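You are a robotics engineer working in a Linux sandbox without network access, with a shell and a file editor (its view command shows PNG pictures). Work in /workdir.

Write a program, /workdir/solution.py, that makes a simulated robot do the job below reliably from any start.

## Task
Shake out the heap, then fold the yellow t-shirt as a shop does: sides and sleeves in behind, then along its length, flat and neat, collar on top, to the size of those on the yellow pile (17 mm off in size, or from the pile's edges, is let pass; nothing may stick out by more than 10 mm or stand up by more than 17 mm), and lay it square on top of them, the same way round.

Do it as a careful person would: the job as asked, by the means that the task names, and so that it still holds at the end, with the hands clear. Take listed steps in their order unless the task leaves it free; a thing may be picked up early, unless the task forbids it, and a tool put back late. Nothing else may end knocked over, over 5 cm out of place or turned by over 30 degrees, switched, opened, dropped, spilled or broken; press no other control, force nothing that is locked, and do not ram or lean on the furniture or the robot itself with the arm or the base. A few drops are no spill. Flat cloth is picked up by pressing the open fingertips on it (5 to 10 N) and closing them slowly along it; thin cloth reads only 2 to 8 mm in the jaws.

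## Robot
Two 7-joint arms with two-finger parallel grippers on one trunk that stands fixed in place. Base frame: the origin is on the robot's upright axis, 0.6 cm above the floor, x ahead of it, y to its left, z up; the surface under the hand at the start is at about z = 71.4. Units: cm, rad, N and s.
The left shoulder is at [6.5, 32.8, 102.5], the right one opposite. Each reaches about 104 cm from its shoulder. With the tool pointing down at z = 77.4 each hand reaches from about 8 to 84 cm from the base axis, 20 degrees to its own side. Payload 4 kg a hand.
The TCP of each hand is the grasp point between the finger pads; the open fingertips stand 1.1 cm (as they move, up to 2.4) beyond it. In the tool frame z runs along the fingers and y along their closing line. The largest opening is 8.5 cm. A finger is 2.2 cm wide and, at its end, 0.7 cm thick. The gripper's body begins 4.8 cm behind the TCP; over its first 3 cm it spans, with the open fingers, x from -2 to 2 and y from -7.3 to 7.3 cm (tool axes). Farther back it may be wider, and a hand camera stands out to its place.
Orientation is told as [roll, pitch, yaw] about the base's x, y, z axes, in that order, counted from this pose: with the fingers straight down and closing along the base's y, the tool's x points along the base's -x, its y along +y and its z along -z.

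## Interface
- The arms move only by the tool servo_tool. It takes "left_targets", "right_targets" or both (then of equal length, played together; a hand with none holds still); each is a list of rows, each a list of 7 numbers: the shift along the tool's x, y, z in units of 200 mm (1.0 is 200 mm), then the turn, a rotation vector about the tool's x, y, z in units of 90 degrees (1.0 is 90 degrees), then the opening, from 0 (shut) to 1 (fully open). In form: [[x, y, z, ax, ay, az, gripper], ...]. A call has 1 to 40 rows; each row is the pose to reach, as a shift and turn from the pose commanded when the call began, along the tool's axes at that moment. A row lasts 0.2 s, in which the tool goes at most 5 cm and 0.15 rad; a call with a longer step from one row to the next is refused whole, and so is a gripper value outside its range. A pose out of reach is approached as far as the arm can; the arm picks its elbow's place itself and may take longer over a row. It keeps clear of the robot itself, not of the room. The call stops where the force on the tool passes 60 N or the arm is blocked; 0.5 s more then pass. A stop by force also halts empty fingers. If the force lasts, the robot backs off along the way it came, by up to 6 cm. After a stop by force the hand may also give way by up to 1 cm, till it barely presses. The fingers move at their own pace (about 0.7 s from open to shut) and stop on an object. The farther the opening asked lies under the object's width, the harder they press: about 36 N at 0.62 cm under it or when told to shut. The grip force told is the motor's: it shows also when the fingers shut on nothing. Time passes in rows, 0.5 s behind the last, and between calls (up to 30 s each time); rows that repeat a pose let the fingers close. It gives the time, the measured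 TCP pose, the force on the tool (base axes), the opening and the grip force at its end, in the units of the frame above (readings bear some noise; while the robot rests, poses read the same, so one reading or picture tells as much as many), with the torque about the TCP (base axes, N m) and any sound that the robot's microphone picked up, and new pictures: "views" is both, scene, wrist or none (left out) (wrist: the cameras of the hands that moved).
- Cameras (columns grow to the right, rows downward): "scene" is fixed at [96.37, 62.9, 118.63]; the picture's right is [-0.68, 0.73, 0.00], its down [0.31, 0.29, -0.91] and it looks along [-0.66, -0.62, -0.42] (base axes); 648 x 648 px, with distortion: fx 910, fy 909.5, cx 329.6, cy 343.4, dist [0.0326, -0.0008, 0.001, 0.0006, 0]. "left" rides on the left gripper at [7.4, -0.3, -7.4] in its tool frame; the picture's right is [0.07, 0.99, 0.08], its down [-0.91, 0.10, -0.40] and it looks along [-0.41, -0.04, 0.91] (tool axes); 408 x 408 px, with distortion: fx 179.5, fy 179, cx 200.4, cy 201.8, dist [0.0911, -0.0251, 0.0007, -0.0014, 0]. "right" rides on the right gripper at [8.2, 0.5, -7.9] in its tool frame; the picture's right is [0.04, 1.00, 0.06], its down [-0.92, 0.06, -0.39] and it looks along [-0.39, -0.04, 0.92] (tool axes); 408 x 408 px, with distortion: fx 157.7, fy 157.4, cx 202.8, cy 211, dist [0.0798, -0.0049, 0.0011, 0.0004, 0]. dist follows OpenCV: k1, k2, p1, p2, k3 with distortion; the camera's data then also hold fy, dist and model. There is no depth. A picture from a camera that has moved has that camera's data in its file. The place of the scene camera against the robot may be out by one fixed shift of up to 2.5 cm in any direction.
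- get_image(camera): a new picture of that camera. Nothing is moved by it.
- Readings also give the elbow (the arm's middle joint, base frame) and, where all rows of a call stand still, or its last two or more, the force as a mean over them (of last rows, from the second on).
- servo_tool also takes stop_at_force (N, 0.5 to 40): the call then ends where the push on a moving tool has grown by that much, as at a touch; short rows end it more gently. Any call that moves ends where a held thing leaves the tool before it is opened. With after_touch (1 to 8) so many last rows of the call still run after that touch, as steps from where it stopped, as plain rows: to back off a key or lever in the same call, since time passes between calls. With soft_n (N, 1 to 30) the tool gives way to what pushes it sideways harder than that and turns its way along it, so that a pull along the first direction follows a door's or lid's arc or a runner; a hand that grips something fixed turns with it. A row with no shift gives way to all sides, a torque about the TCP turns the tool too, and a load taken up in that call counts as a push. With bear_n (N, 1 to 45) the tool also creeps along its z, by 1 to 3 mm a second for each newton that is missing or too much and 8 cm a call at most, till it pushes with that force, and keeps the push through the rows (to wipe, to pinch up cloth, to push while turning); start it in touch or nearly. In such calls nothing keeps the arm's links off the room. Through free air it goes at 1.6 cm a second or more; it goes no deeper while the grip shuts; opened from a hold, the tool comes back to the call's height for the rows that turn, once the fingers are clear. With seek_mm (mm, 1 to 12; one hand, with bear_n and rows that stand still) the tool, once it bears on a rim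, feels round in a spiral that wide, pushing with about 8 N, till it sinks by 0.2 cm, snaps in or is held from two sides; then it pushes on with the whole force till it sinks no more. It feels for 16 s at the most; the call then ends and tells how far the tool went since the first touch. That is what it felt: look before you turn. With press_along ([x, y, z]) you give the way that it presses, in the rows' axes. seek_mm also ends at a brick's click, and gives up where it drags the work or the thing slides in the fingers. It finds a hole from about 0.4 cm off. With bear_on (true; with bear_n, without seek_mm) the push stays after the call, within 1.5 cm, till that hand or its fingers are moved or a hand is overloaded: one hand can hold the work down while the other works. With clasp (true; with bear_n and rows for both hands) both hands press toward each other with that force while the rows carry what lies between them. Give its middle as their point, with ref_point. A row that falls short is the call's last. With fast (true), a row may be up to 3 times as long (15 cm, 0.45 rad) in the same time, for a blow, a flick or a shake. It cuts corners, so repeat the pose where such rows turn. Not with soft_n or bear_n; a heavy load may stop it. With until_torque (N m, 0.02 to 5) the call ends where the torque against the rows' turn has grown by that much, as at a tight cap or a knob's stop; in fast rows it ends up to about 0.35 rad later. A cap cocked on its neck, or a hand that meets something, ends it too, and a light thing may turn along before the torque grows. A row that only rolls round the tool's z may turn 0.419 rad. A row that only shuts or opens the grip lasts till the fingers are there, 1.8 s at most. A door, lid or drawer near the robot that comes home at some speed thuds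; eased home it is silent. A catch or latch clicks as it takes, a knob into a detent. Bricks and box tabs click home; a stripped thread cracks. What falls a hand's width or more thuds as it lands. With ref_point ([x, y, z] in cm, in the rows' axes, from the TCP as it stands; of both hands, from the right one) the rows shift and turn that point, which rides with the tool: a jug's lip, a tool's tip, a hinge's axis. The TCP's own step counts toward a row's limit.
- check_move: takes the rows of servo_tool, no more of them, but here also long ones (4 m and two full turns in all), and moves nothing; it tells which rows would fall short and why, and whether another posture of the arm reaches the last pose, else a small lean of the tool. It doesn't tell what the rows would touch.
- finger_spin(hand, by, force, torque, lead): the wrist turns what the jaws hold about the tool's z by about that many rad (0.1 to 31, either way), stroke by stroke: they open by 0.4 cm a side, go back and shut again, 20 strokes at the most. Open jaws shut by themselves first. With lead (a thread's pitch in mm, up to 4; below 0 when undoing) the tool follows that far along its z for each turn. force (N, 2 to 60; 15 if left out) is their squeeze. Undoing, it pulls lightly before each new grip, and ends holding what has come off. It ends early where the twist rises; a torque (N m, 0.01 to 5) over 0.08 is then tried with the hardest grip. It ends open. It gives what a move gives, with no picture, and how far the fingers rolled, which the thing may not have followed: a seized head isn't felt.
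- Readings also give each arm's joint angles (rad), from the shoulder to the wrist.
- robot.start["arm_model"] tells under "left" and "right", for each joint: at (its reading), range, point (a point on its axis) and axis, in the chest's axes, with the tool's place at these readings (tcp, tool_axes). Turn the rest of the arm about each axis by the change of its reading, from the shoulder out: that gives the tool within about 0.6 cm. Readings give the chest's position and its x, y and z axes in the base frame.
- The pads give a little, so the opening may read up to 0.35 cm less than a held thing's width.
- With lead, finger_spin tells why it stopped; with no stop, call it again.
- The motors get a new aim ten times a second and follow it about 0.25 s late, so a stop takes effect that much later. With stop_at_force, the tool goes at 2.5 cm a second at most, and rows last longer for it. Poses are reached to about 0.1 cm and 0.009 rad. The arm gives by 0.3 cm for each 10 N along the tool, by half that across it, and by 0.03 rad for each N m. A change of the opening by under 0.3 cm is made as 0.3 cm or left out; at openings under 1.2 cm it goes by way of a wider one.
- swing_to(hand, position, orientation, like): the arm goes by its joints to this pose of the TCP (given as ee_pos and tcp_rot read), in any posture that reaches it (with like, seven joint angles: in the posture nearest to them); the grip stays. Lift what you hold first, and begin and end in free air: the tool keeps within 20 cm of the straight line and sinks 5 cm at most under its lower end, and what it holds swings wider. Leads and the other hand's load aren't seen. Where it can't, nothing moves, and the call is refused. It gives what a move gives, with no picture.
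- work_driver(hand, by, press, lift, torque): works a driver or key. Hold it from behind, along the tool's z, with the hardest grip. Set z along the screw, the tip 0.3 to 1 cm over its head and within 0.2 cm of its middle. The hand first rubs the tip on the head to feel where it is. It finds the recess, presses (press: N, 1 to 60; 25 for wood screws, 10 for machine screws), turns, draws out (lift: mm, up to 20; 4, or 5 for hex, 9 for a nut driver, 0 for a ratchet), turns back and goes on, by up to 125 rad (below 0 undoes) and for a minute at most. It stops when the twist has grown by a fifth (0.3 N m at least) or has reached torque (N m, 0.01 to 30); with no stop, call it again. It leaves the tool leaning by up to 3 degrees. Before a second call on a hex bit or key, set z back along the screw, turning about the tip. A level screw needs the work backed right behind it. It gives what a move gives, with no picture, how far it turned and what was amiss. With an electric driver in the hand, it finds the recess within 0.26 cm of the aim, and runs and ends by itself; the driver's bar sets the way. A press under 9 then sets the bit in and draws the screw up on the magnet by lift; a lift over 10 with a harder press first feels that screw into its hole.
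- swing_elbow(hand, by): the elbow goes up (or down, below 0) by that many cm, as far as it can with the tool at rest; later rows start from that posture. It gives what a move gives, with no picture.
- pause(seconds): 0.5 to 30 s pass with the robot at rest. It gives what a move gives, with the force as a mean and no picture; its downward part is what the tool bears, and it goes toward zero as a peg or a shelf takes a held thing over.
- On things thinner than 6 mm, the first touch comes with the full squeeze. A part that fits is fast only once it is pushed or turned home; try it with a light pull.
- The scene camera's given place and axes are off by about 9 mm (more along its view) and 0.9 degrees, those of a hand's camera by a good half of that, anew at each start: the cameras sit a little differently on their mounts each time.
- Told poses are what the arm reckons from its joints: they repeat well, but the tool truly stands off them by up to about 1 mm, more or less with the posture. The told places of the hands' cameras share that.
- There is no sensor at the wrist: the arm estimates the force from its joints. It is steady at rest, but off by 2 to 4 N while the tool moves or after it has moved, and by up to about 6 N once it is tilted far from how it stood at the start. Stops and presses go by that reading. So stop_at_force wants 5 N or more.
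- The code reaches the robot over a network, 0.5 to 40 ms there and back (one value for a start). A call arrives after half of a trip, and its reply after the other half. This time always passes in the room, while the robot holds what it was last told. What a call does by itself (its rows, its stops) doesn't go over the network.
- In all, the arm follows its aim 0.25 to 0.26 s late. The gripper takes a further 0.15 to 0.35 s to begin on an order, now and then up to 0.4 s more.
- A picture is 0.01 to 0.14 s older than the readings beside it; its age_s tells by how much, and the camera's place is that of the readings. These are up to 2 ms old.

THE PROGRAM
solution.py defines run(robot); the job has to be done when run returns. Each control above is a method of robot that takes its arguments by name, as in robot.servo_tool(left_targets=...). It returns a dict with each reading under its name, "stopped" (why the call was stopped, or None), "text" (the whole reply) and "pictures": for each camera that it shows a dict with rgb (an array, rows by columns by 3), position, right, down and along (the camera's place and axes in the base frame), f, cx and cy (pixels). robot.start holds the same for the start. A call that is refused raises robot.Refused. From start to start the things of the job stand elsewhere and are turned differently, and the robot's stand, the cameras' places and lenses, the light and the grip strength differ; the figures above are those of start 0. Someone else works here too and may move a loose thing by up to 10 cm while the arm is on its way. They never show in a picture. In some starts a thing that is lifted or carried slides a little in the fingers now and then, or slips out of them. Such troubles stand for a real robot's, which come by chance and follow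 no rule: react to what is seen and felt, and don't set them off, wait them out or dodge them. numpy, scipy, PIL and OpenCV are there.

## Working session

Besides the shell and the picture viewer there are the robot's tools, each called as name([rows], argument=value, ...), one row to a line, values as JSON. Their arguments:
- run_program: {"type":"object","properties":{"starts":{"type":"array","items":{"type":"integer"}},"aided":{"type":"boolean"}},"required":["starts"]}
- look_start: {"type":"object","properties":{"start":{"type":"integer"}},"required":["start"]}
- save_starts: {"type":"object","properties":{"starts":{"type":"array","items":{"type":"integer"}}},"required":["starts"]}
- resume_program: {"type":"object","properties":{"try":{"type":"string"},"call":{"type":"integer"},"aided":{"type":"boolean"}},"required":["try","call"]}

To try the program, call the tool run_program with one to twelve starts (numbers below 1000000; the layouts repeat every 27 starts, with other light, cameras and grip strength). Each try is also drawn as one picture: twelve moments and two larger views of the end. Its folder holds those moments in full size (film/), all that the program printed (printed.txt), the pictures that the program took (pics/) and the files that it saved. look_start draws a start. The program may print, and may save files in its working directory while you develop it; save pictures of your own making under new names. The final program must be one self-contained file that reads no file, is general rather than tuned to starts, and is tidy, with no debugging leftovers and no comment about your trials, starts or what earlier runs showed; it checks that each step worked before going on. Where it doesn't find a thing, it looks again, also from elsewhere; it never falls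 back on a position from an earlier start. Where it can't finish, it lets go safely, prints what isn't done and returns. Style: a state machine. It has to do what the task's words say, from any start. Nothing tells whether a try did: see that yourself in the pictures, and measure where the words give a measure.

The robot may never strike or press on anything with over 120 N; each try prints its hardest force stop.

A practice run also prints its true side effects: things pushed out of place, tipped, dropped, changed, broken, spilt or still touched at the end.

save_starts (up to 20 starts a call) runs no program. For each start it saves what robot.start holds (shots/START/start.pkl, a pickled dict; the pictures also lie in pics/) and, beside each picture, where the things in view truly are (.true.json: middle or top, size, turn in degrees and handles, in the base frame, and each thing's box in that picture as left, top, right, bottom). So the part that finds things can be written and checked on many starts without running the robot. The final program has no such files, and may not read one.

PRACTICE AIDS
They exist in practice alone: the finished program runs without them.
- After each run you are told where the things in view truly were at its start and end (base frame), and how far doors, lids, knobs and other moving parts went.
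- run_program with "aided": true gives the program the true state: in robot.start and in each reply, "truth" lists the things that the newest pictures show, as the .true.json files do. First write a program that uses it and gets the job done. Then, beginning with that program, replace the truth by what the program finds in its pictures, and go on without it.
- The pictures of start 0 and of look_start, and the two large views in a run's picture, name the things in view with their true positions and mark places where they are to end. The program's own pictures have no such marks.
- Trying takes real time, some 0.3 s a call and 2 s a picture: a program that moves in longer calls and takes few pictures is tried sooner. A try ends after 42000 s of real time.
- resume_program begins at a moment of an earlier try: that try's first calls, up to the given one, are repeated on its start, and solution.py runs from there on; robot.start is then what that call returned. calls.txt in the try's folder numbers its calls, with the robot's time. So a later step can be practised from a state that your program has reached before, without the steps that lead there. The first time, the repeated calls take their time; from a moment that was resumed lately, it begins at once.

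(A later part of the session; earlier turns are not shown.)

run_program(starts=[186,187,188,189,191,194,201,204,207,209,210,196])

```text
start 186: the program ran to its end; ended at 366 s after 175 calls; force stops 0; side effects: none; picture: runs/031_start186/film.png
truly, at the start (base frame, cm): yellow t-shirt middle [69.2, 16.9, 75.6], its own corners (two of the hem, then the upper outer ends) [[64.5, 11.4, 73.0], [68.7, 17.0, 76.0], [73.2, 6.0, 72.9], [63.0, 23.0, 72.9]], the middle of its top edge [75.6, 10.9, 73.2], 19% lying open; welcome tray middle [68.5, 54.9, 74.0], turned -99.0 degrees; folded yellow t-shirt middle [61.9, -22.1, 75.9], turned -69.0 degrees; folded yellow t-shirt middle [61.4, -22.2, 73.8], turned -71.0 degrees; brandy flask middle [86.0, 46.5, 77.7], turned -100.0 degrees
truly, at the end (base frame, cm): yellow t-shirt middle [61.2, -22.3, 78.2], its own corners (two of the hem, then the upper outer ends) [[67.9, -14.6, 78.1], [70.8, -22.1, 78.4], [69.0, -24.3, 78.4], [66.2, -24.1, 77.8]], the middle of its top edge [71.2, -18.2, 77.1], 28% lying open; folded yellow t-shirt middle [61.9, -22.1, 75.9], turned -69.0 degrees; folded yellow t-shirt middle [61.4, -22.2, 73.8], turned -71.0 degrees; welcome tray middle [68.5, 54.9, 74.0], turned -99.0 degrees
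    0 s: survey
   81 s: sort_out
   84 s: pick_up
   95 s: shake_out
  143 s: spread
  164 s: sort_out
  168 s: lift_by_hem
  198 s: change_corners
  203 s: lift_by_hem
  234 s: sort_out
  239 s: fold_first_side
  268 s: fold_second_side
  301 s: fold_length
  325 s: stack
  354 s: check
         22.6 x 18.3 cm, 0.6 over the pile's edges, sticks out by 0.5, stands up by 0.8
  364 s: finish
Done: the shirt lies folded on the pile.

start 187: the program ran to its end; ended at 400 s after 192 calls; force stops 0; side effects: none; picture: runs/031_start187/film.png
truly, at the start (base frame, cm): yellow t-shirt middle [67.1, 14.6, 74.7], its own corners (two of the hem, then the upper outer ends) [[68.4, 16.9, 71.7], [67.9, 11.1, 71.7], [63.4, 2.9, 71.8], [62.6, 20.2, 71.7]], the middle of its top edge [64.3, 15.3, 77.0], 19% lying open; welcome tray middle [69.2, 51.9, 72.8], turned -98.0 degrees; folded yellow t-shirt middle [63.1, -31.3, 74.7], turned -109.0 degrees; brandy flask middle [87.7, 41.8, 76.5], turned -113.0 degrees; folded yellow t-shirt middle [63.0, -31.4, 72.6], turned -111.0 degrees; brandy flask middle [89.8, 47.5, 76.5], turned -71.0 degrees
truly, at the end (base frame, cm): yellow t-shirt middle [62.5, -31.1, 77.1], its own corners (two of the hem, then the upper outer ends) [[70.8, -32.4, 77.0], [67.8, -37.6, 76.9], [69.1, -34.6, 76.8], [67.8, -32.2, 76.5]], the middle of its top edge [74.0, -33.1, 75.9], 27% lying open; folded yellow t-shirt middle [63.1, -31.3, 74.7], turned -109.0 degrees; folded yellow t-shirt middle [63.0, -31.4, 72.6], turned -111.0 degrees; welcome tray middle [69.2, 51.9, 72.8], turned -98.0 degrees
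    0 s: survey
   83 s: sort_out
   86 s: pick_up
   93 s: shake_out
  145 s: spread
  166 s: sort_out
  170 s: lift_by_tips
  183 s: spread
  204 s: sort_out
  208 s: lift_by_hem
  236 s: change_corners
  241 s: lift_by_hem
  270 s: sort_out
  275 s: fold_first_side
  301 s: fold_second_side
  329 s: fold_length
  355 s: stack
  387 s: check
         23.5 x 17.6 cm, 0.3 over the pile's edges, sticks out by 0.5, stands up by 0.8
  397 s: finish
Done: the shirt lies folded on the pile.

start 188: the program ran to its end; ended at 1390 s after 626 calls; force stops 0; side effects: none; picture: runs/031_start188/film.png
truly, at the start (base frame, cm): yellow t-shirt middle [58.5, 13.9, 74.9], its own corners (two of the hem, then the upper outer ends) [[50.0, 11.9, 71.7], [54.0, 11.1, 71.6], [65.8, 10.5, 71.8], [51.5, 15.7, 71.6]], the middle of its top edge [64.2, 15.6, 71.9], 17% lying open; welcome tray middle [57.6, 57.4, 72.7], turned -88.0 degrees; folded yellow t-shirt middle [67.1, -17.2, 74.6], turned -55.0 degrees; folded yellow t-shirt middle [66.6, -17.4, 72.5], turned -58.0 degrees; brandy flask middle [77.8, 48.4, 76.4], turned -42.0 degrees
truly, at the end (base frame, cm): yellow t-shirt middle [66.8, -17.7, 76.9], its own corners (two of the hem, then the upper outer ends) [[72.0, -7.9, 76.0], [77.0, -15.9, 76.4], [70.5, -13.1, 77.5], [72.0, -16.7, 77.5]], the middle of its top edge [76.4, -11.6, 75.8], 28% lying open; welcome tray middle [57.6, 57.4, 72.7], turned -88.0 degrees; folded yellow t-shirt middle [67.0, -17.2, 74.6], turned -55.0 degrees
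    0 s: survey
   78 s: sort_out
   82 s: pick_up
   94 s: shake_out
  145 s: spread
  165 s: sort_out
  169 s: pick_up
  177 s: shake_out
  226 s: spread
  244 s: sort_out
  249 s: lift_by_hem
  280 s: sort_out
  285 s: lift_by_hem
  318 s: change_corners
  322 s: lift_by_hem
         it found no way there; nothing moved
  326 s: recover
  327 s: sort_out
  329 s: pick_up
  342 s: shake_out
  389 s: spread
  409 s: sort_out
  435 s: lift_by_hem
  464 s: sort_out
  469 s: fold_first_side
  490 s: fold_second_side
  518 s: fold_length
  537 s: stack
  574 s: check
         23.2 x 19.0 cm, 1.5 over the pile's edges, sticks out by 0.7, stands up by 0.9
  584 s: take_back
         the shirt didn't lie neatly on the pile
  596 s: recover
  604 s: sort_out
  609 s: pick_up
  621 s: shake_out
  667 s: spread
  686 s: sort_out
  690 s: lift_by_hem
  718 s: change_corners
  723 s: lift_by_hem
  755 s: sort_out
  759 s: lift_by_hem
  792 s: sort_out
  797 s: fold_first_side
  820 s: fold_second_side
  845 s: fold_length
  866 s: stack
  899 s: check
         23.3 x 19.1 cm, 0.9 over the pile's edges, sticks out by 1.6, stands up by 1.1
  908 s: take_back
         the shirt didn't lie neatly on the pile
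  916 s: recover
  926 s: sort_out
  930 s: pick_up
  942 s: shake_out
  988 s: spread
 1009 s: sort_out
 1013 s: pick_up
 1026 s: shake_out
 1074 s: spread
 1095 s: sort_out
 1100 s: lift_by_tips
 1114 s: spread
 1136 s: sort_out
 1141 s: lift_by_hem
 1171 s: sort_out
 1176 s: lift_by_hem
 1209 s: change_corners
 1216 s: lift_by_hem
 1258 s: sort_out
 1262 s: fold_first_side
 1283 s: fold_second_side
 1317 s: fold_length
 1346 s: stack
 1378 s: check
         23.2 x 18.3 cm, 1.6 over the pile's edges, sticks out by 0.7, stands up by 1.2
 1388 s: finish
Done: the shirt lies folded on the pile.

start 189: the program ran to its end; ended at 542 s after 254 calls; force stops 0; side effects: none; picture: runs/031_start189/film.png
truly, at the start (base frame, cm): yellow t-shirt middle [66.7, 17.1, 74.7], its own corners (two of the hem, then the upper outer ends) [[68.9, 20.1, 71.5], [69.6, 15.3, 71.6], [66.9, 10.8, 71.5], [59.6, 23.9, 71.5]], the middle of its top edge [66.5, 12.3, 74.8], 19% lying open; welcome tray middle [67.3, 55.0, 72.6], turned -96.0 degrees; brandy flask middle [85.3, 45.5, 76.3], turned -112.0 degrees; brandy flask middle [87.0, 52.5, 76.3], turned -85.0 degrees
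truly, at the end (base frame, cm): yellow t-shirt middle [71.0, -29.5, 77.0], its own corners (two of the hem, then the upper outer ends) [[79.5, -27.9, 77.2], [80.5, -32.0, 76.6], [75.6, -28.3, 78.7], [76.1, -31.0, 76.3]], the middle of its top edge [81.8, -30.0, 76.3], 25% lying open; welcome tray middle [67.3, 55.0, 72.6], turned -96.0 degrees
    0 s: survey
   84 s: sort_out
   88 s: pick_up
  101 s: shake_out
  153 s: spread
  172 s: sort_out
  177 s: lift_by_tips
  190 s: spread
  211 s: sort_out
  215 s: lift_by_hem
  243 s: sort_out
  248 s: pick_up
  261 s: shake_out
  313 s: spread
  331 s: sort_out
  335 s: lift_by_hem
  365 s: sort_out
  369 s: lift_by_hem
  414 s: sort_out
  417 s: fold_first_side
  441 s: fold_second_side
  468 s: fold_length
  492 s: stack
  530 s: check
         22.4 x 17.6 cm, 0.2 over the pile's edges, sticks out by 0.5, stands up by 0.8
  540 s: finish
Done: the shirt lies folded on the pile.

start 191: the program ran to its end; ended at 2514 s after 1196 calls; force stops 0; side effects: none; picture: runs/031_start191/film.png
truly, at the start (base frame, cm): yellow t-shirt middle [54.2, 41.7, 75.6], its own corners (two of the hem, then the upper outer ends) [[51.4, 39.6, 72.9], [51.6, 42.4, 73.3], [50.5, 52.4, 73.8], [62.4, 38.9, 72.9]], the middle of its top edge [54.8, 44.7, 78.8], 19% lying open; welcome tray middle [43.5, 76.7, 74.0], turned -74.0 degrees; brandy flask middle [64.6, 72.1, 77.7], turned -67.0 degrees
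truly, at the end (base frame, cm): yellow t-shirt middle [70.9, 5.6, 78.4], its own corners (two of the hem, then the upper outer ends) [[78.5, 11.4, 77.4], [80.4, 5.3, 77.7], [77.7, 7.0, 77.7], [73.9, 10.4, 79.1]], the middle of its top edge [81.4, 9.3, 77.1], 26% lying open; welcome tray middle [43.5, 76.7, 74.0], turned -74.0 degrees
pread
  242 s: sort_out
  246 s: pick_up
  256 s: shake_out
  305 s: spread
  329 s: sort_out
  334 s: pick_up
  347 s: shake_out
  392 s: spread
  415 s: sort_out
  420 s: lift_by_tips
  434 s: spread
  455 s: sort_out
  460 s: lift_by_hem
  489 s: sort_out
  494 s: pick_up_by_sleeve
  508 s: shake_out
  554 s: spread
  573 s: sort_out
  578 s: lift_by_tips
  613 s: spread
  636 s: sort_out
  641 s: lift_by_tips
  665 s: spread
  689 s: sort_out
  694 s: lift_by_hem
  726 s: sort_out
  731 s: pick_up_by_sleeve
  747 s: shake_out
  795 s: spread
  818 s: sort_out
  822 s: lift_by_tips
  832 s: spread
  852 s: sort_out
  857 s: lift_by_tips
  874 s: spread
  896 s: sort_out
  902 s: pick_up
  914 s: shake_out
  958 s: spread
  980 s: sort_out
  984 s: pick_up
  997 s: shake_out
 1042 s: spread
 1063 s: sort_out
 1068 s: pick_up
 1078 s: shake_out
 1124 s: spread
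 1147 s: sort_out
 1151 s: lift_by_hem
 1192 s: change_corners
 1197 s: lift_by_hem
 1233 s: sort_out
 1238 s: pick_up_by_sleeve
 1253 s: shake_out
 1303 s: spread
 1324 s: sort_out
 1328 s: pick_up
 1339 s: shake_out
 1385 s: spread
 1406 s: sort_out
 1411 s: pick_up
 1420 s: shake_out
 1466 s: spread
 1486 s: sort_out
 1490 s: pick_up
 1499 s: shake_out
 1543 s: spread
 1564 s: sort_out
 1568 s: pick_up
 1576 s: shake_out
 1625 s: spread
 1647 s: sort_out
 1651 s: lift_by_tips
 1665 s: spread
 1688 s: sort_out
 1692 s: lift_by_tips
 1706 s: spread
 1729 s: sort_out
 1734 s: lift_by_hem
 1761 s: sort_out
 1766 s: lift_by_hem
 1794 s: change_corners
 1807 s: lift_by_hem
 1836 s: sort_out
 1840 s: fold_first_side
 1865 s: fold_second_side
 1897 s: fold_length
 1925 s: stack
 1958 s: check
         23.2 x 18.8 cm, 1.8 over the pile's edges, sticks out by 0.8, stands up by 1.5
 1967 s: take_back
         the shirt didn't lie neatly on the pile
 1978 s: recover
 1988 s: sort_out
 1991 s: pick_up
 1998 s: shake_out
 2040 s: spread
 2061 s: sort_out
 2066 s: pick_up
 2079 s: shake_out
 2122 s: spread
 2146 s: sort_out
 2150 s: pick_up
 2162 s: shake_out
 2212 s: spread
 2233 s: sort_out
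 2237 s: lift_by_tips
 2251 s: spread
 2272 s: sort_out
 2277 s: lift_by_hem
 2309 s: sort_out
 2314 s: lift_by_hem
 2342 s: change_corners
 2355 s: lift_by_hem
 2386 s: sort_out
 2391 s: fold_first_side
 2413 s: fold_second_side
 2439 s: fold_length
 2465 s: stack
 2501 s: check
         23.0 x 17.4 cm, 0.1 over the pile's edges, sticks out by 0.4, stands up by 1.3
 2510 s: finish
Done: the shirt lies folded on the pile.

start 194: the program ran to its end; ended at 2462 s after 1043 calls; force stops 0; side effects: none; picture: runs/031_start194/film.png
truly, at the start (base frame, cm): yellow t-shirt middle [70.7, -23.9, 75.7], its own corners (two of the hem, then the upper outer ends) [[65.6, -23.6, 72.7], [70.1, -21.1, 75.4], [71.0, -34.3, 72.7], [66.8, -17.8, 72.7]], the middle of its top edge [77.7, -30.6, 73.1], 18% lying open; folded yellow t-shirt middle [43.8, -45.8, 75.7], turned -95.0 degrees; folded yellow t-shirt middle [43.4, -45.6, 73.6], turned -98.0 degrees
truly, at the end (base frame, cm): yellow t-shirt middle [70.3, -22.7, 73.4], its own corners (two of the hem, then the upper outer ends) [[59.5, -46.7, 73.3], [53.9, -19.5, 73.7], [80.6, -4.1, 73.1], [56.8, -19.5, 72.7]], the middle of its top edge [82.4, -12.4, 72.8], 45% lying open; folded yellow t-shirt middle [43.8, -45.7, 75.7], turned -95.0 degrees; folded yellow t-shirt middle [43.4, -45.6, 73.6], turned -98.0 degrees
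irst_side
  508 s: fold_second_side
  531 s: fold_length
  555 s: stack
  588 s: check
         23.5 x 18.8 cm, 1.2 over the pile's edges, sticks out by 0.9, stands up by 0.8
  597 s: take_back
         the shirt didn't lie neatly on the pile
  609 s: recover
  618 s: sort_out
  621 s: pick_up
  629 s: shake_out
  675 s: spread
  696 s: sort_out
  701 s: pick_up
  710 s: shake_out
  761 s: spread
  783 s: sort_out
  788 s: lift_by_hem
  821 s: sort_out
  826 s: lift_by_tips
  839 s: spread
  863 s: sort_out
  868 s: lift_by_tips
  883 s: spread
  903 s: sort_out
  908 s: lift_by_hem
  940 s: sort_out
  945 s: fold_first_side
  970 s: fold_second_side
 1000 s: fold_length
 1025 s: stack
 1058 s: check
         23.2 x 19.3 cm, 1.6 over the pile's edges, sticks out by 1.0, stands up by 0.7
 1067 s: take_back
         the shirt didn't lie neatly on the pile
 1076 s: recover
 1087 s: sort_out
 1090 s: pick_up
 1098 s: shake_out
 1148 s: spread
 1169 s: sort_out
 1174 s: lift_by_hem
 1206 s: sort_out
 1211 s: lift_by_hem
 1241 s: change_corners
 1274 s: lift_by_hem
 1306 s: sort_out
 1312 s: lift_by_hem
 1346 s: sort_out
 1351 s: lift_by_hem
 1387 s: sort_out
 1392 s: fold_first_side
 1424 s: fold_second_side
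 1449 s: fold_length
 1475 s: stack
         the fold isn't neat
 1484 s: recover
 1486 s: sort_out
 1488 s: pick_up
 1502 s: shake_out
 1552 s: spread
 1574 s: sort_out
 1578 s: lift_by_tips
 1592 s: spread
 1613 s: sort_out
 1618 s: lift_by_hem
 1653 s: sort_out
 1658 s: fold_first_side
         the first side doesn't lie neatly
 1681 s: recover
 1684 s: sort_out
 1686 s: pick_up
 1693 s: shake_out
 1746 s: spread
 1768 s: sort_out
 1773 s: lift_by_tips
 1788 s: spread
 1808 s: sort_out
 1813 s: lift_by_hem
 1847 s: sort_out
 1852 s: fold_first_side
 1882 s: fold_second_side
         a hand didn't get to its place
 1902 s: recover
 1913 s: sort_out
 1918 s: pick_up
 1931 s: shake_out
 1982 s: spread
 2005 s: sort_out
 2010 s: lift_by_hem
 2043 s: sort_out
 2056 s: lift_by_hem
 2085 s: change_corners
         it found no way there; nothing moved
 2091 s: recover
 2092 s: sort_out
 2117 s: lift_by_hem
 2150 s: sort_out
 2154 s: lift_by_hem
 2186 s: sort_out
 2191 s: lift_by_hem
 2228 s: sort_out
 2232 s: lift_by_hem
 2268 s: sort_out
 2272 s: lift_by_hem
 2272 s: pick_up
 2287 s: shake_out
 2340 s: spread
 2362 s: sort_out
 2366 s: pick_up
 2379 s: shake_out
 2431 s: spread
 2454 s: sort_out
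 2459 s: finish
Not done: the shirt isn't folded and on the pile.

start 201: the program ran to its end; ended at 442 s after 198 calls; force stops 0; side effects: none; picture: runs/031_start201/film.png
truly, at the start (base frame, cm): yellow t-shirt middle [58.4, 43.5, 74.6], its own corners (two of the hem, then the upper outer ends) [[54.9, 47.9, 72.3], [54.7, 51.7, 72.3], [63.3, 50.0, 75.4], [63.1, 47.1, 72.2]], the middle of its top edge [61.0, 40.0, 77.7], 22% lying open; welcome tray middle [47.6, 75.7, 73.3], turned -78.0 degrees; folded yellow t-shirt middle [73.0, 2.8, 75.2], turned -109.0 degrees; folded yellow t-shirt middle [72.7, 3.6, 73.1], turned -111.0 degrees; brandy flask middle [68.4, 70.6, 77.0], turned -46.0 degrees
truly, at the end (base frame, cm): yellow t-shirt middle [72.3, 3.2, 77.6], its own corners (two of the hem, then the upper outer ends) [[81.2, 3.8, 77.2], [79.5, -5.3, 76.8], [78.2, 5.3, 79.3], [78.2, 0.9, 77.5]], the middle of its top edge [83.4, 0.5, 76.4], 28% lying open; welcome tray middle [47.6, 75.7, 73.3], turned -78.0 degrees
    0 s: survey
   76 s: sort_out
   79 s: pick_up
   91 s: shake_out
  139 s: spread
  163 s: sort_out
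  167 s: lift_by_hem
  198 s: sort_out
  203 s: lift_by_hem
  230 s: change_corners
  243 s: lift_by_hem
  274 s: sort_out
  278 s: lift_by_hem
  308 s: sort_out
  312 s: fold_first_side
  336 s: fold_second_side
  367 s: fold_length
  391 s: stack
  430 s: check
         22.9 x 17.7 cm, 0.2 over the pile's edges, sticks out by 0.6, stands up by 1.0
  438 s: finish
Done: the shirt lies folded on the pile.

start 204: the program ran to its end; ended at 549 s after 265 calls; force stops 0; side effects: none; picture: runs/031_start204/film.png
truly, at the start (base frame, cm): yellow t-shirt middle [52.2, 41.7, 74.7], its own corners (two of the hem, then the upper outer ends) [[47.3, 37.4, 72.5], [44.2, 43.8, 72.6], [47.9, 53.3, 73.1], [51.3, 40.2, 72.5]], the middle of its top edge [56.6, 47.2, 75.0], 24% lying open; welcome tray middle [42.7, 74.5, 73.6], turned -76.0 degrees; folded yellow t-shirt middle [70.8, 5.8, 75.5], turned -94.0 degrees; folded yellow t-shirt middle [70.5, 6.3, 73.4], turned -97.0 degrees
truly, at the end (base frame, cm): yellow t-shirt middle [69.9, 6.1, 77.8], its own corners (two of the hem, then the upper outer ends) [[79.9, 9.7, 76.8], [78.7, -1.8, 78.0], [74.4, 10.1, 78.6], [73.0, 2.0, 77.5]], the middle of its top edge [80.6, 4.4, 76.8], 28% lying open; welcome tray middle [42.7, 74.5, 73.6], turned -76.0 degrees
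    0 s: survey
   79 s: sort_out
   84 s: pick_up
   95 s: shake_out
  148 s: spread
  172 s: sort_out
  176 s: lift_by_tips
  190 s: spread
  213 s: sort_out
  217 s: lift_by_hem
  246 s: sort_out
  251 s: pick_up_by_sleeve
  268 s: shake_out
  316 s: spread
  339 s: sort_out
  343 s: lift_by_tips
  358 s: spread
  380 s: sort_out
  385 s: lift_by_hem
  417 s: sort_out
  422 s: fold_first_side
  448 s: fold_second_side
  476 s: fold_length
  498 s: stack
  537 s: check
         22.6 x 18.5 cm, 0.7 over the pile's edges, sticks out by 0.6, stands up by 0.8
  545 s: finish
Done: the shirt lies folded on the pile.

start 207: the program ran to its end; ended at 1617 s after 741 calls; force stops 0; side effects: none; picture: runs/031_start207/film.png
truly, at the start (base frame, cm): yellow t-shirt middle [55.5, 39.9, 75.6], its own corners (two of the hem, then the upper outer ends) [[48.4, 39.8, 74.2], [51.5, 38.5, 72.8], [60.0, 29.1, 72.8], [49.0, 39.1, 72.8]], the middle of its top edge [59.1, 38.4, 73.1], 20% lying open; folded yellow t-shirt middle [63.6, -1.1, 75.8], turned -66.0 degrees; welcome tray middle [46.3, 72.6, 73.9], turned -77.0 degrees; folded yellow t-shirt middle [63.3, -0.2, 73.7], turned -68.0 degrees; brandy flask middle [65.1, 77.1, 77.6], turned -61.0 degrees; brandy flask middle [63.3, 82.9, 77.6], turned -125.0 degrees
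truly, at the end (base frame, cm): yellow t-shirt middle [61.8, -1.7, 78.3], its own corners (two of the hem, then the upper outer ends) [[68.1, 5.2, 78.0], [72.0, -3.7, 77.7], [66.8, 0.7, 79.2], [66.2, 2.6, 78.9]], the middle of its top edge [71.6, 2.9, 77.2], 28% lying open; welcome tray middle [46.3, 72.6, 73.9], turned -77.0 degrees
    0 s: survey
   77 s: sort_out
   81 s: pick_up
   92 s: shake_out
  140 s: spread
  161 s: sort_out
  165 s: lift_by_hem
  194 s: change_corners
  206 s: lift_by_hem
  237 s: sort_out
  241 s: fold_first_side
  264 s: fold_second_side
  294 s: fold_length
  315 s: stack
  346 s: check
  356 s: take_back
         the shirt didn't lie neatly on the pile
  365 s: recover
  373 s: sort_out
  378 s: pick_up
  402 s: shake_out
  456 s: spread
  478 s: sort_out
  482 s: lift_by_tips
  496 s: spread
  517 s: sort_out
  522 s: lift_by_hem
  555 s: sort_out
  559 s: fold_first_side
  584 s: fold_second_side
  614 s: fold_length
  647 s: stack
  680 s: check
         23.4 x 18.8 cm, 0.7 over the pile's edges, sticks out by 0.6, stands up by 0.8
  689 s: take_back
         the shirt didn't lie neatly on the pile
  698 s: recover
  708 s: sort_out
  712 s: pick_up
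  725 s: shake_out
  771 s: spread
  791 s: sort_out
  796 s: lift_by_hem
  828 s: sort_out
  832 s: fold_first_side
  859 s: fold_second_side
  887 s: fold_length
  919 s: stack
  948 s: check
  956 s: take_back
         the shirt didn't lie neatly on the pile
  968 s: recover
  978 s: sort_out
  983 s: pick_up
  996 s: shake_out
 1048 s: spread
 1071 s: sort_out
 1075 s: lift_by_tips
 1090 s: spread
 1111 s: sort_out
 1116 s: lift_by_hem
 1147 s: sort_out
 1152 s: fold_first_side
 1177 s: fold_second_side
 1205 s: fold_length
 1230 s: stack
 1260 s: check
 1268 s: take_back
         the shirt didn't lie neatly on the pile
 1281 s: recover
 1289 s: sort_out
 1294 s: pick_up
 1306 s: shake_out
 1352 s: spread
 1376 s: sort_out
 1380 s: lift_by_tips
 1393 s: spread
 1414 s: sort_out
 1418 s: lift_by_hem
 1450 s: change_corners
 1462 s: lift_by_hem
 1494 s: sort_out
 1499 s: fold_first_side
 1523 s: fold_second_side
 1553 s: fold_length
 1573 s: stack
 1605 s: check
         23.0 x 18.4 cm, 1.2 over the pile's edges, sticks out by 0.4, stands up by 1.2
 1615 s: finish
Done: the shirt lies folded on the pile.

start 209: the program ran to its end; ended at 1604 s after 723 calls; force stops 0; side effects: none; picture: runs/031_start209/film.png
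truly, at the start (base frame, cm): yellow t-shirt middle [56.5, 42.8, 74.6], its own corners (two of the hem, then the upper outer ends) [[46.8, 41.7, 72.3], [48.9, 47.0, 72.9], [53.9, 48.9, 72.2], [61.7, 33.8, 72.2]], the middle of its top edge [59.0, 46.3, 72.9], 24% lying open; brandy flask middle [67.3, 75.9, 77.0], turned -130.0 degrees; welcome tray middle [42.8, 77.1, 73.3], turned -76.0 degrees; folded yellow t-shirt middle [70.1, 4.8, 75.3], turned -98.0 degrees; embroidered towel middle [80.6, 59.5, 74.6], its own corners [[74.6, 60.4, 72.2], [83.3, 49.7, 72.2], [90.4, 55.9, 72.2], [68.2, 69.2, 72.4]], 20% lying open; brandy flask middle [64.3, 84.0, 77.0], turned -133.0 degrees; folded yellow t-shirt middle [69.7, 5.5, 73.1], turned -101.0 degrees; brandy flask middle [74.3, 80.0, 77.0], turned -63.0 degrees
truly, at the end (base frame, cm): yellow t-shirt middle [68.6, 4.9, 77.5], its own corners (two of the hem, then the upper outer ends) [[78.1, 7.8, 76.9], [74.9, -3.2, 77.4], [74.8, 7.5, 78.8], [75.0, 7.8, 77.9]], the middle of its top edge [80.1, 3.7, 76.5], 29% lying open; welcome tray middle [42.8, 77.1, 73.3], turned -76.0 degrees
    0 s: survey
   78 s: sort_out
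   81 s: pick_up
   89 s: shake_out
  135 s: spread
  159 s: sort_out
  164 s: lift_by_tips
  178 s: spread
  199 s: sort_out
  205 s: lift_by_hem
  236 s: sort_out
  240 s: fold_first_side
  265 s: fold_second_side
  295 s: fold_length
  322 s: stack
  355 s: check
         23.1 x 18.6 cm, 0.8 over the pile's edges, sticks out by 2.6, stands up by 1.0
  365 s: take_back
         the shirt didn't lie neatly on the pile
  377 s: recover
  386 s: sort_out
  389 s: pick_up
  402 s: shake_out
  444 s: spread
  468 s: sort_out
  472 s: lift_by_tips
  487 s: spread
  510 s: sort_out
  514 s: lift_by_tips
  529 s: spread
  548 s: sort_out
  553 s: lift_by_hem
  584 s: sort_out
  588 s: lift_by_hem
  614 s: change_corners
  628 s: lift_by_hem
  660 s: sort_out
  664 s: fold_first_side
  686 s: fold_second_side
  714 s: fold_length
  742 s: stack
  778 s: check
         23.1 x 18.7 cm, 0.6 over the pile's edges, sticks out by 2.7, stands up by 1.1
  788 s: take_back
         the shirt didn't lie neatly on the pile
  796 s: recover
  806 s: sort_out
  808 s: pick_up
  816 s: shake_out
  865 s: spread
  885 s: sort_out
  890 s: lift_by_hem
  923 s: change_corners
  928 s: lift_by_hem
  959 s: sort_out
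  964 s: pick_up
  972 s: shake_out
 1017 s: spread
 1040 s: sort_out
 1045 s: lift_by_tips
 1059 s: spread
 1080 s: sort_out
 1084 s: lift_by_hem
 1112 s: change_corners
 1124 s: lift_by_hem
 1156 s: sort_out
 1160 s: fold_first_side
 1186 s: fold_second_side
 1217 s: fold_length
 1244 s: stack
 1280 s: check
         22.9 x 19.0 cm, 0.8 over the pile's edges, sticks out by 1.0, stands up by 0.6
 1288 s: take_back
         the shirt didn't lie neatly on the pile
 1300 s: recover
 1309 s: sort_out
 1311 s: pick_up
 1324 s: shake_out
 1374 s: spread
 1396 s: sort_out
 1401 s: lift_by_tips
 1415 s: spread
 1438 s: sort_out
 1443 s: lift_by_hem
 1472 s: sort_out
 1476 s: fold_first_side
 1502 s: fold_second_side
 1530 s: fold_length
 1556 s: stack
 1592 s: check
         23.7 x 19.0 cm, 1.0 over the pile's edges, sticks out by 0.6, stands up by 1.2
 1601 s: finish
Done: the shirt lies folded on the pile.

start 210: the program ran to its end; ended at 2429 s after 1065 calls; force stops 0; side effects: none; picture: runs/031_start210/film.png
truly, at the start (base frame, cm): yellow t-shirt middle [64.5, 31.1, 74.9], its own corners (two of the hem, then the upper outer ends) [[67.8, 33.0, 71.8], [65.5, 38.0, 71.7], [59.3, 30.8, 71.7], [68.7, 23.2, 72.3]], the middle of its top edge [67.8, 23.2, 71.9], 18% lying open; brandy flask middle [67.9, 69.3, 76.5], turned -106.0 degrees; welcome tray middle [47.6, 74.2, 72.8], turned -78.0 degrees; brandy flask middle [67.4, 78.9, 76.5], turned -47.0 degrees; embroidered towel middle [84.6, 55.0, 74.1], its own corners [[78.6, 56.1, 71.7], [86.8, 45.1, 71.7], [94.1, 51.0, 71.7], [72.6, 65.3, 71.8]], 20% lying open
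truly, at the end (base frame, cm): yellow t-shirt middle [65.2, 39.0, 72.8], its own corners (two of the hem, then the upper outer ends) [[61.4, 32.9, 71.7], [73.7, 16.3, 72.4], [48.9, 31.7, 72.4], [71.6, 53.3, 73.9]], the middle of its top edge [60.7, 54.8, 72.6], 42% lying open; welcome tray middle [47.6, 74.2, 72.8], turned -78.0 degrees
ond_side
  297 s: fold_length
  335 s: stack
         the fold isn't neat
  344 s: recover
  345 s: sort_out
  347 s: pick_up
  359 s: shake_out
  408 s: spread
  429 s: sort_out
  434 s: lift_by_tips
  448 s: spread
  469 s: sort_out
  474 s: lift_by_hem
  506 s: sort_out
  511 s: fold_first_side
  536 s: fold_second_side
  566 s: fold_length
  594 s: stack
  631 s: check
         23.5 x 18.7 cm, 1.4 over the pile's edges, sticks out by 0.5, stands up by 0.6
  638 s: take_back
         the shirt didn't lie neatly on the pile
  650 s: recover
  659 s: sort_out
  662 s: pick_up
  675 s: shake_out
  723 s: spread
  746 s: sort_out
  751 s: lift_by_tips
         a pinch took no cloth
  783 s: recover
  796 s: sort_out
  799 s: pick_up
  806 s: shake_out
  856 s: spread
  877 s: sort_out
  882 s: lift_by_tips
  896 s: spread
  919 s: sort_out
  924 s: lift_by_tips
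  939 s: spread
  959 s: sort_out
  965 s: lift_by_hem
  995 s: sort_out
 1000 s: fold_first_side
 1026 s: fold_second_side
 1056 s: fold_length
 1081 s: stack
 1121 s: check
         22.3 x 18.0 cm, 0.7 over the pile's edges, sticks out by 0.9, stands up by 0.8
 1130 s: take_back
         the shirt didn't lie neatly on the pile
 1141 s: recover
 1150 s: sort_out
 1153 s: pick_up
 1176 s: shake_out
 1214 s: spread
 1234 s: sort_out
 1238 s: lift_by_hem
 1270 s: sort_out
 1275 s: lift_by_tips
 1288 s: spread
 1312 s: sort_out
 1316 s: pick_up
 1330 s: shake_out
 1378 s: spread
 1401 s: sort_out
 1405 s: lift_by_hem
 1440 s: sort_out
 1445 s: lift_by_tips
 1459 s: spread
 1484 s: sort_out
 1489 s: pick_up
 1497 s: shake_out
 1551 s: spread
 1572 s: sort_out
 1577 s: pick_up
 1592 s: shake_out
 1642 s: spread
 1663 s: sort_out
 1668 s: pick_up
 1682 s: shake_out
 1736 s: spread
 1757 s: sort_out
 1760 s: lift_by_hem
 1800 s: sort_out
 1805 s: lift_by_tips
 1820 s: spread
 1844 s: sort_out
 1849 s: lift_by_hem
 1883 s: sort_out
 1888 s: lift_by_tips
 1903 s: spread
 1926 s: sort_out
 1931 s: pick_up
 1941 s: shake_out
 1985 s: spread
 2008 s: sort_out
 2012 s: lift_by_hem
 2046 s: sort_out
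 2051 s: lift_by_hem
 2084 s: sort_out
 2089 s: lift_by_hem
 2123 s: sort_out
 2127 s: lift_by_hem
 2163 s: sort_out
 2168 s: lift_by_hem
 2201 s: sort_out
 2206 s: lift_by_hem
 2239 s: sort_out
 2244 s: lift_by_hem
 2244 s: pick_up
 2254 s: shake_out
 2307 s: spread
 2327 s: sort_out
 2331 s: pick_up
 2344 s: shake_out
 2398 s: spread
 2422 s: sort_out
 2426 s: finish
Not done: the shirt isn't folded and on the pile.

start 196: the program ran to its end; ended at 498 s after 246 calls; force stops 0; side effects: none; picture: runs/031_start196/film.png
truly, at the start (base frame, cm): yellow t-shirt middle [66.0, 29.2, 75.5], its own corners (two of the hem, then the upper outer ends) [[66.7, 36.1, 72.5], [69.7, 31.3, 72.5], [62.6, 24.7, 72.9], [63.0, 33.1, 72.5]], the middle of its top edge [63.5, 18.0, 73.0], 21% lying open; welcome tray middle [50.3, 66.9, 73.6], turned -81.0 degrees; brandy flask middle [77.0, 65.9, 77.3], turned -142.0 degrees; brandy flask middle [70.3, 73.1, 77.3], turned -66.0 degrees; folded yellow t-shirt middle [65.1, -18.8, 75.5], turned -83.0 degrees
truly, at the end (base frame, cm): yellow t-shirt middle [64.4, -18.9, 77.7], its own corners (two of the hem, then the upper outer ends) [[73.3, -12.4, 77.0], [74.6, -21.3, 77.0], [68.5, -15.0, 77.8], [69.6, -18.1, 77.7]], the middle of its top edge [75.6, -17.1, 76.7], 28% lying open; welcome tray middle [50.3, 66.9, 73.6], turned -81.0 degrees; folded yellow t-shirt middle [65.1, -18.8, 75.5], turned -83.0 degrees; folded yellow t-shirt middle [64.9, -18.6, 73.4], turned -85.0 degrees
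    0 s: survey
   80 s: sort_out
   85 s: pick_up
   96 s: shake_out
  140 s: spread
  161 s: sort_out
  165 s: pick_up
  178 s: shake_out
  233 s: spread
  252 s: sort_out
  256 s: lift_by_tips
  271 s: spread
  293 s: sort_out
  297 s: lift_by_tips
  312 s: spread
  333 s: sort_out
  338 s: lift_by_hem
  369 s: sort_out
  374 s: fold_first_side
  399 s: fold_second_side
  427 s: fold_length
  452 s: stack
  488 s: check
         23.2 x 18.7 cm, 0.5 over the pile's edges, sticks out by 0.4, stands up by 0.6
  497 s: finish
Done: the shirt lies folded on the pile.
```

```bash
cd /workdir && for d in runs/031_start*; do echo $d $(stat -c '%y' $d/printed.txt | cut -c12-19) $(ls -lt --time-style=full-iso $d/pics | tail -1 | awk '{print $7}' | cut -c1-8) $(ls -lt --time-style=full-iso $d/pics | head -2 | tail -1 | awk '{print $7}' | cut -c1-8) $(grep -a -c . $d/printed.txt) $(grep -a "finish" $d/printed.txt); done; cat tools/verify.py; cat tools/seq.py
```

```text
runs/031_start186 09:40:37 00:00:00 00:00:00 18 364 s: finish
runs/031_start187 09:49:38 00:00:00 00:00:00 21 397 s: finish
runs/031_start188 12:06:53 00:00:00 00:00:00 79 1388 s: finish
runs/031_start189 10:10:16 00:00:00 00:00:00 27 540 s: finish
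runs/031_start191 14:17:51 00:00:00 00:00:00 132 2510 s: finish
runs/031_start194 14:04:20 00:00:00 00:00:00 140 2459 s: finish
runs/031_start196 10:06:12 00:00:00 00:00:00 26 497 s: finish
runs/031_start201 09:54:40 00:00:00 00:00:00 22 438 s: finish
runs/031_start204 10:14:26 00:00:00 00:00:00 28 545 s: finish
runs/031_start207 12:31:11 00:00:00 00:00:00 90 1615 s: finish
runs/031_start209 12:32:32 00:00:00 00:00:00 93 1601 s: finish
runs/031_start210 14:10:21 00:00:00 00:00:00 134 2426 s: finish
# independent look at unaided runs: pile before / after, rectified, with the pile's outline
import sys,glob,json,runpy,re,numpy as np,cv2
from PIL import Image
S=runpy.run_path('/workdir/old/solution_029.py'); globals().update({k:v for k,v in S.items() if not k.startswith('__')})
def load(f,eyes):
    p=json.load(open(f[:-3]+'json')); p['rgb']=np.array(Image.open(f).convert('RGB')); h=f[:-4].split('_')[-1]
    A=np.array([p['right'],p['down'],p['along']]).T
    T=A@np.array([[0,1,0],[-.92,0,-.39],[-.39,0,.92]])
    return View(p,eyes[h],T)
def survey(d):
    eyes={h:Eye() for h in HANDS}; fs=[f for f in sorted(glob.glob(d+'/pics/*.png'),key=lambda f:int(f.split('/')[-1].split('_')[0])) if '000_' not in f and 'scene' not in f]
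    sight=[]; pile=None; z=75.4
    for f in fs[:12]:
        v=load(f,eyes)
        for sp in find_prints(v,pile.origin if pile else (60,-15),60 if pile else 100,z):
            pile=Frame.matching(PRINT_SPOTS,sp); learn_colours(v,pile,z); sight.append(Sighting(v,sp,v.pixels(np.c_[sp,[z]*3]))); v.f=f
    sp,z=calibrate(sight,z); return eyes,fs,Frame.matching(PRINT_SPOTS,sp),z,[s.view.f for s in sight]
if __name__=='__main__':
  T=[]
  for d in sys.argv[1:]:
    eyes,fs,P,z,sf=survey(d)
    before=min((load(f,eyes) for f in sf),key=lambda v:np.linalg.norm(v.position[:2]-P.origin)/(v.position[2]-z))
    V=[load(f,eyes) for f in fs[-3:]]
    G=Grid(P.origin,(30,26),1/14,P.angle)
    B0=find_cloth(before,P.origin,z-.5,None); B=find_cloth(V[0],P.origin,z+2,None)
    b0,*s0=B0.box(P.angle); b1,*s1=B.box(P.angle)
    print(d[-8:],'pile %.1fx%.1f'%tuple(s0),'shirt %.1fx%.1f'%tuple(s1),'off',P.into(b1.origin).round(1),'turn %.1f'%np.degrees(b1.angle-P.angle))
    for v,zz,t in((before,z-.5,'before'),(V[0],z+2,'after')):
        im=G.draw(v,zz,v.rgb)[0].copy()
        cv2.polylines(im,[G.to_cells(P.out(rectangle(22.9,18.9))).round().astype('i4')],True,(0,0,255),1)
        cv2.putText(im,d[-3:]+' '+t,(4,14),0,.5,(255,255,255),1); T.append(im)
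  while len(T)%4: T.append(0*T[0])
  Image.fromarray(np.vstack([np.hstack(T[i:i+4]) for i in range(0,len(T),4)])).save('/workdir/view/a.png')
# seq.py RUNDIR lo hi : wrist pictures of an unaided run, rectified on the table
exec(open('/workdir/tools/verify.py').read().split("if __name__")[0])
T=[]
for arg in sys.argv[1:]:
    d,lo,hi=arg.split(':'); d='/workdir/runs/'+d.replace('_','_start'); eyes,fs,P,z,sf=survey(d)
    for f in fs[int(lo):int(hi) or None]:
        v=load(f,eyes); ray=v.tool_axes@[-.1,0,1]; zz=z-3.0; c=v.position+ray*(zz-v.position[2])/ray[2]
        B=find_cloth(v,c,zz,np.c_[np.tile(P.out(rectangle(24,20)),(2,1)),[z-3.6]*4+[z+3]*4])
        G=Grid(B.middle if B else c,(58,58),58/365); im=G.draw(v,zz,v.rgb)[0]; im=np.clip(im*(125/max(np.median(im[im.sum(2)>0]),1)),0,255).astype('u1')
        cv2.putText(im,d[-3:]+' '+f.split('/')[-1][:-4]+' [%d]'%fs.index(f),(4,14),0,.5,(255,255,255),1); T.append(im)
while len(T)%4: T.append(0*T[0])
Image.fromarray(np.vstack([np.hstack(T[i:i+4]) for i in range(0,len(T),4)])).save('/workdir/view/a.png')
```

```bash
cd /workdir && grep -a -E "^         " runs/031_start*/printed.txt | grep -v "didn't lie neatly on the pile" | sed 's/printed.txt://; s/runs.031_start//'; echo; grep -a -E "^         " runs/030_start*/printed.txt runs/029_start*/printed.txt | grep -v "didn't lie neatly on the pile" | sed 's/printed.txt://; s/runs.0.._start//'
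```

```text
186/         22.6 x 18.3 cm, 0.6 over the pile's edges, sticks out by 0.5, stands up by 0.8
187/         23.5 x 17.6 cm, 0.3 over the pile's edges, sticks out by 0.5, stands up by 0.8
188/         it found no way there; nothing moved
188/         23.2 x 19.0 cm, 1.5 over the pile's edges, sticks out by 0.7, stands up by 0.9
188/         23.3 x 19.1 cm, 0.9 over the pile's edges, sticks out by 1.6, stands up by 1.1
188/         23.2 x 18.3 cm, 1.6 over the pile's edges, sticks out by 0.7, stands up by 1.2
189/         22.4 x 17.6 cm, 0.2 over the pile's edges, sticks out by 0.5, stands up by 0.8
191/         23.2 x 18.8 cm, 1.8 over the pile's edges, sticks out by 0.8, stands up by 1.5
191/         23.0 x 17.4 cm, 0.1 over the pile's edges, sticks out by 0.4, stands up by 1.3
194/         the fold isn't neat
194/         23.5 x 18.8 cm, 1.2 over the pile's edges, sticks out by 0.9, stands up by 0.8
194/         23.2 x 19.3 cm, 1.6 over the pile's edges, sticks out by 1.0, stands up by 0.7
194/         the fold isn't neat
194/         the first side doesn't lie neatly
194/         a hand didn't get to its place
194/         it found no way there; nothing moved
196/         23.2 x 18.7 cm, 0.5 over the pile's edges, sticks out by 0.4, stands up by 0.6
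201/         22.9 x 17.7 cm, 0.2 over the pile's edges, sticks out by 0.6, stands up by 1.0
204/         22.6 x 18.5 cm, 0.7 over the pile's edges, sticks out by 0.6, stands up by 0.8
207/         23.4 x 18.8 cm, 0.7 over the pile's edges, sticks out by 0.6, stands up by 0.8
207/         23.0 x 18.4 cm, 1.2 over the pile's edges, sticks out by 0.4, stands up by 1.2
209/         23.1 x 18.6 cm, 0.8 over the pile's edges, sticks out by 2.6, stands up by 1.0
209/         23.1 x 18.7 cm, 0.6 over the pile's edges, sticks out by 2.7, stands up by 1.1
209/         22.9 x 19.0 cm, 0.8 over the pile's edges, sticks out by 1.0, stands up by 0.6
209/         23.7 x 19.0 cm, 1.0 over the pile's edges, sticks out by 0.6, stands up by 1.2
210/         the fold isn't neat
210/         23.5 x 18.7 cm, 1.4 over the pile's edges, sticks out by 0.5, stands up by 0.6
210/         a pinch took no cloth
210/         22.3 x 18.0 cm, 0.7 over the pile's edges, sticks out by 0.9, stands up by 0.8

174/         22.8 x 17.8 cm, 0.2 over the pile's edges, sticks out by 0.6, stands up by 1.4
174/         22.6 x 17.1 cm, 0.5 over the pile's edges, sticks out by 0.6, stands up by 0.6
174/         22.6 x 18.9 cm, 1.4 over the pile's edges, sticks out by 0.6, stands up by 1.1
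174/         22.3 x 18.3 cm, 0.4 over the pile's edges, sticks out by 0.6, stands up by 0.7
175/         23.2 x 18.1 cm, 0.3 over the pile's edges, sticks out by 0.6, stands up by 0.9
176/         23.4 x 17.5 cm, 0.4 over the pile's edges, sticks out by 0.5, stands up by 1.1
177/         23.1 x 18.9 cm, 0.5 over the pile's edges, sticks out by 0.3, stands up by 0.7
178/         23.1 x 18.4 cm, 0.8 over the pile's edges, sticks out by 0.6, stands up by 0.5
179/         23.3 x 18.6 cm, 1.0 over the pile's edges, sticks out by 0.7, stands up by 1.2
180/         the cloth slipped out of a hand
180/         22.5 x 18.0 cm, 0.6 over the pile's edges, sticks out by 0.7, stands up by 0.9
181/         22.9 x 18.6 cm, 1.2 over the pile's edges, sticks out by 0.5, stands up by 0.7
182/         a hand didn't get to its place
182/         22.6 x 17.4 cm, 0.8 over the pile's edges, sticks out by 0.4, stands up by 1.0
183/         22.4 x 18.3 cm, 0.6 over the pile's edges, sticks out by 0.6, stands up by 0.6
184/         23.6 x 18.2 cm, 0.6 over the pile's edges, sticks out by 0.5, stands up by 1.0
185/         22.8 x 18.0 cm, 0.8 over the pile's edges, sticks out by 0.6, stands up by 0.6
162/         22.3 x 17.8 cm, 0.1 over the pile's edges, sticks out by 0.3, stands up by 1.1
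163/         23.3 x 19.0 cm, 1.1 over the pile's edges, sticks out by 0.7, stands up by 0.6
164/         22.8 x 18.3 cm, 1.1 over the pile's edges, sticks out by 0.5, stands up by 0.5
165/         23.3 x 18.4 cm, 0.5 over the pile's edges, sticks out by 0.6, stands up by 1.1
166/         23.3 x 18.6 cm, 0.8 over the pile's edges, sticks out by 0.8, stands up by 0.5
166/         23.6 x 18.0 cm, 0.9 over the pile's edges, sticks out by 0.5, stands up by 0.6
167/         23.2 x 18.1 cm, 0.9 over the pile's edges, sticks out by 0.7, stands up by 0.8
168/         the first side doesn't lie neatly
168/         the first side doesn't lie neatly
168/         23.7 x 18.2 cm, 0.7 over the pile's edges, sticks out by 0.3, stands up by 0.8
169/         23.3 x 18.3 cm, 0.7 over the pile's edges, sticks out by 0.6, stands up by 0.6
170/         23.0 x 18.5 cm, 1.4 over the pile's edges, sticks out by 0.7, stands up by 0.7
170/         23.3 x 17.9 cm, 0.3 over the pile's edges, sticks out by 0.5, stands up by 1.0
171/         23.2 x 18.9 cm, 0.8 over the pile's edges, sticks out by 0.5, stands up by 1.0
172/         23.0 x 18.7 cm, 0.3 over the pile's edges, sticks out by 0.2, stands up by 0.6
173/         22.9 x 19.2 cm, 0.8 over the pile's edges, sticks out by 0.4, stands up by 1.0
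```

```bash
cd /workdir && md5sum solution.py && cat tools/cachefin.py tools/fin.py && head -30 runs/031_start207/calls.txt && ls runs/031_start207/pics | head -40
```

```text
ce78bf0bb11b942d22e76076df9594ac  solution.py
exec(open('/workdir/tools/creases.py').read().rsplit("if __name__",1)[0])
import pickle,os
os.makedirs('/tmp/fin',exist_ok=True)
for d in sys.argv[1:]:
    eyes,fs,P,z,sf=survey(d); ts,st=timeline(d,fs)
    for t,s in st:
        if s=='check':
            i=np.searchsorted(ts,t+.6)
            pickle.dump(dict(fs=[os.path.abspath(f) for f in fs[i:i+3]],eyes={h:vars(e) for h,e in eyes.items()},P=(P.origin,P.angle),z=z),open('/tmp/fin/%s_%04d.pkl'%(d[-3:],t),'wb'))
exec(open('/workdir/tools/verify.py').read().split("if __name__")[0])
import pickle
from scipy import ndimage
def fins(pats):
    for f in sorted(sum((glob.glob('/tmp/fin/%s*'%p) for p in pats),[])):
        D=pickle.load(open(f,'rb')); eyes={h:Eye() for h in HANDS}
        for h in HANDS: vars(eyes[h]).update(D['eyes'][h])
        yield f[9:-4],[load(x,eyes) for x in D['fs']],Frame(*D['P']),D['z']
def sheet(T,n=4):
    while len(T)%n: T.append(0*T[0])
    Image.fromarray(np.vstack([np.hstack(T[i:i+n]) for i in range(0,len(T),n)])).save('/workdir/view/a.png')
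1 7.7 s swing_to
2 14.6 s swing_to
3 15.7 s servo_tool
4 16.7 s pause
5 16.7 s get_image
6 18.7 s servo_tool
7 19.7 s pause
8 19.7 s get_image
9 22.1 s servo_tool
10 23.1 s pause
11 23.1 s get_image
12 25.4 s servo_tool
13 26.4 s pause
14 26.4 s get_image
15 28.4 s servo_tool
16 29.4 s pause
17 29.4 s get_image
18 33.3 s servo_tool
19 34.3 s pause
20 34.3 s get_image
21 36.9 s servo_tool
22 38.0 s pause
23 38.0 s get_image
24 41.9 s servo_tool
25 42.9 s pause
26 43.0 s get_image
27 45.4 s servo_tool
28 46.4 s pause
29 46.4 s get_image
30 48.3 s servo_tool
000_left.json
000_left.png
000_right.json
000_right.png
000_scene.json
000_scene.png
007_left.json
007_left.png
011_right.json
011_right.png
014_left.json
014_left.png
018_left.json
018_left.png
021_left.json
021_left.png
025_left.json
025_left.png
028_left.json
028_left.png
032_right.json
032_right.png
035_right.json
035_right.png
039_right.json
039_right.png
043_right.json
043_right.png
046_right.json
046_right.png
050_right.json
050_right.png
053_right.json
053_right.png
057_left.json
057_left.png
066_left.json
066_left.png
080_right.json
080_right.png
```

```bash
cd /workdir && python3 tools/verify.py runs/031_start186 runs/031_start187 runs/031_start188 runs/031_start189 runs/031_start191 runs/031_start196
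```

```text
start186 pile 21.8x17.8 shirt 22.6x18.2 off [-0.2  0.1] turn 1.3
start187 pile 21.9x17.6 shirt 23.4x17.5 off [0.1 0.2] turn 1.6
start188 pile 21.8x18.1 shirt 23.5x18.5 off [ 0.4 -0.4] turn -4.0
start189 pile 21.1x17.8 shirt 22.3x17.6 off [-0.4 -0.1] turn -0.9
start191 pile 22.0x17.8 shirt 22.9x17.4 off [-0.1  0.2] turn -0.3
start196 pile 22.1x17.7 shirt 23.1x18.7 off [0.1 0.1] turn 0.4
```

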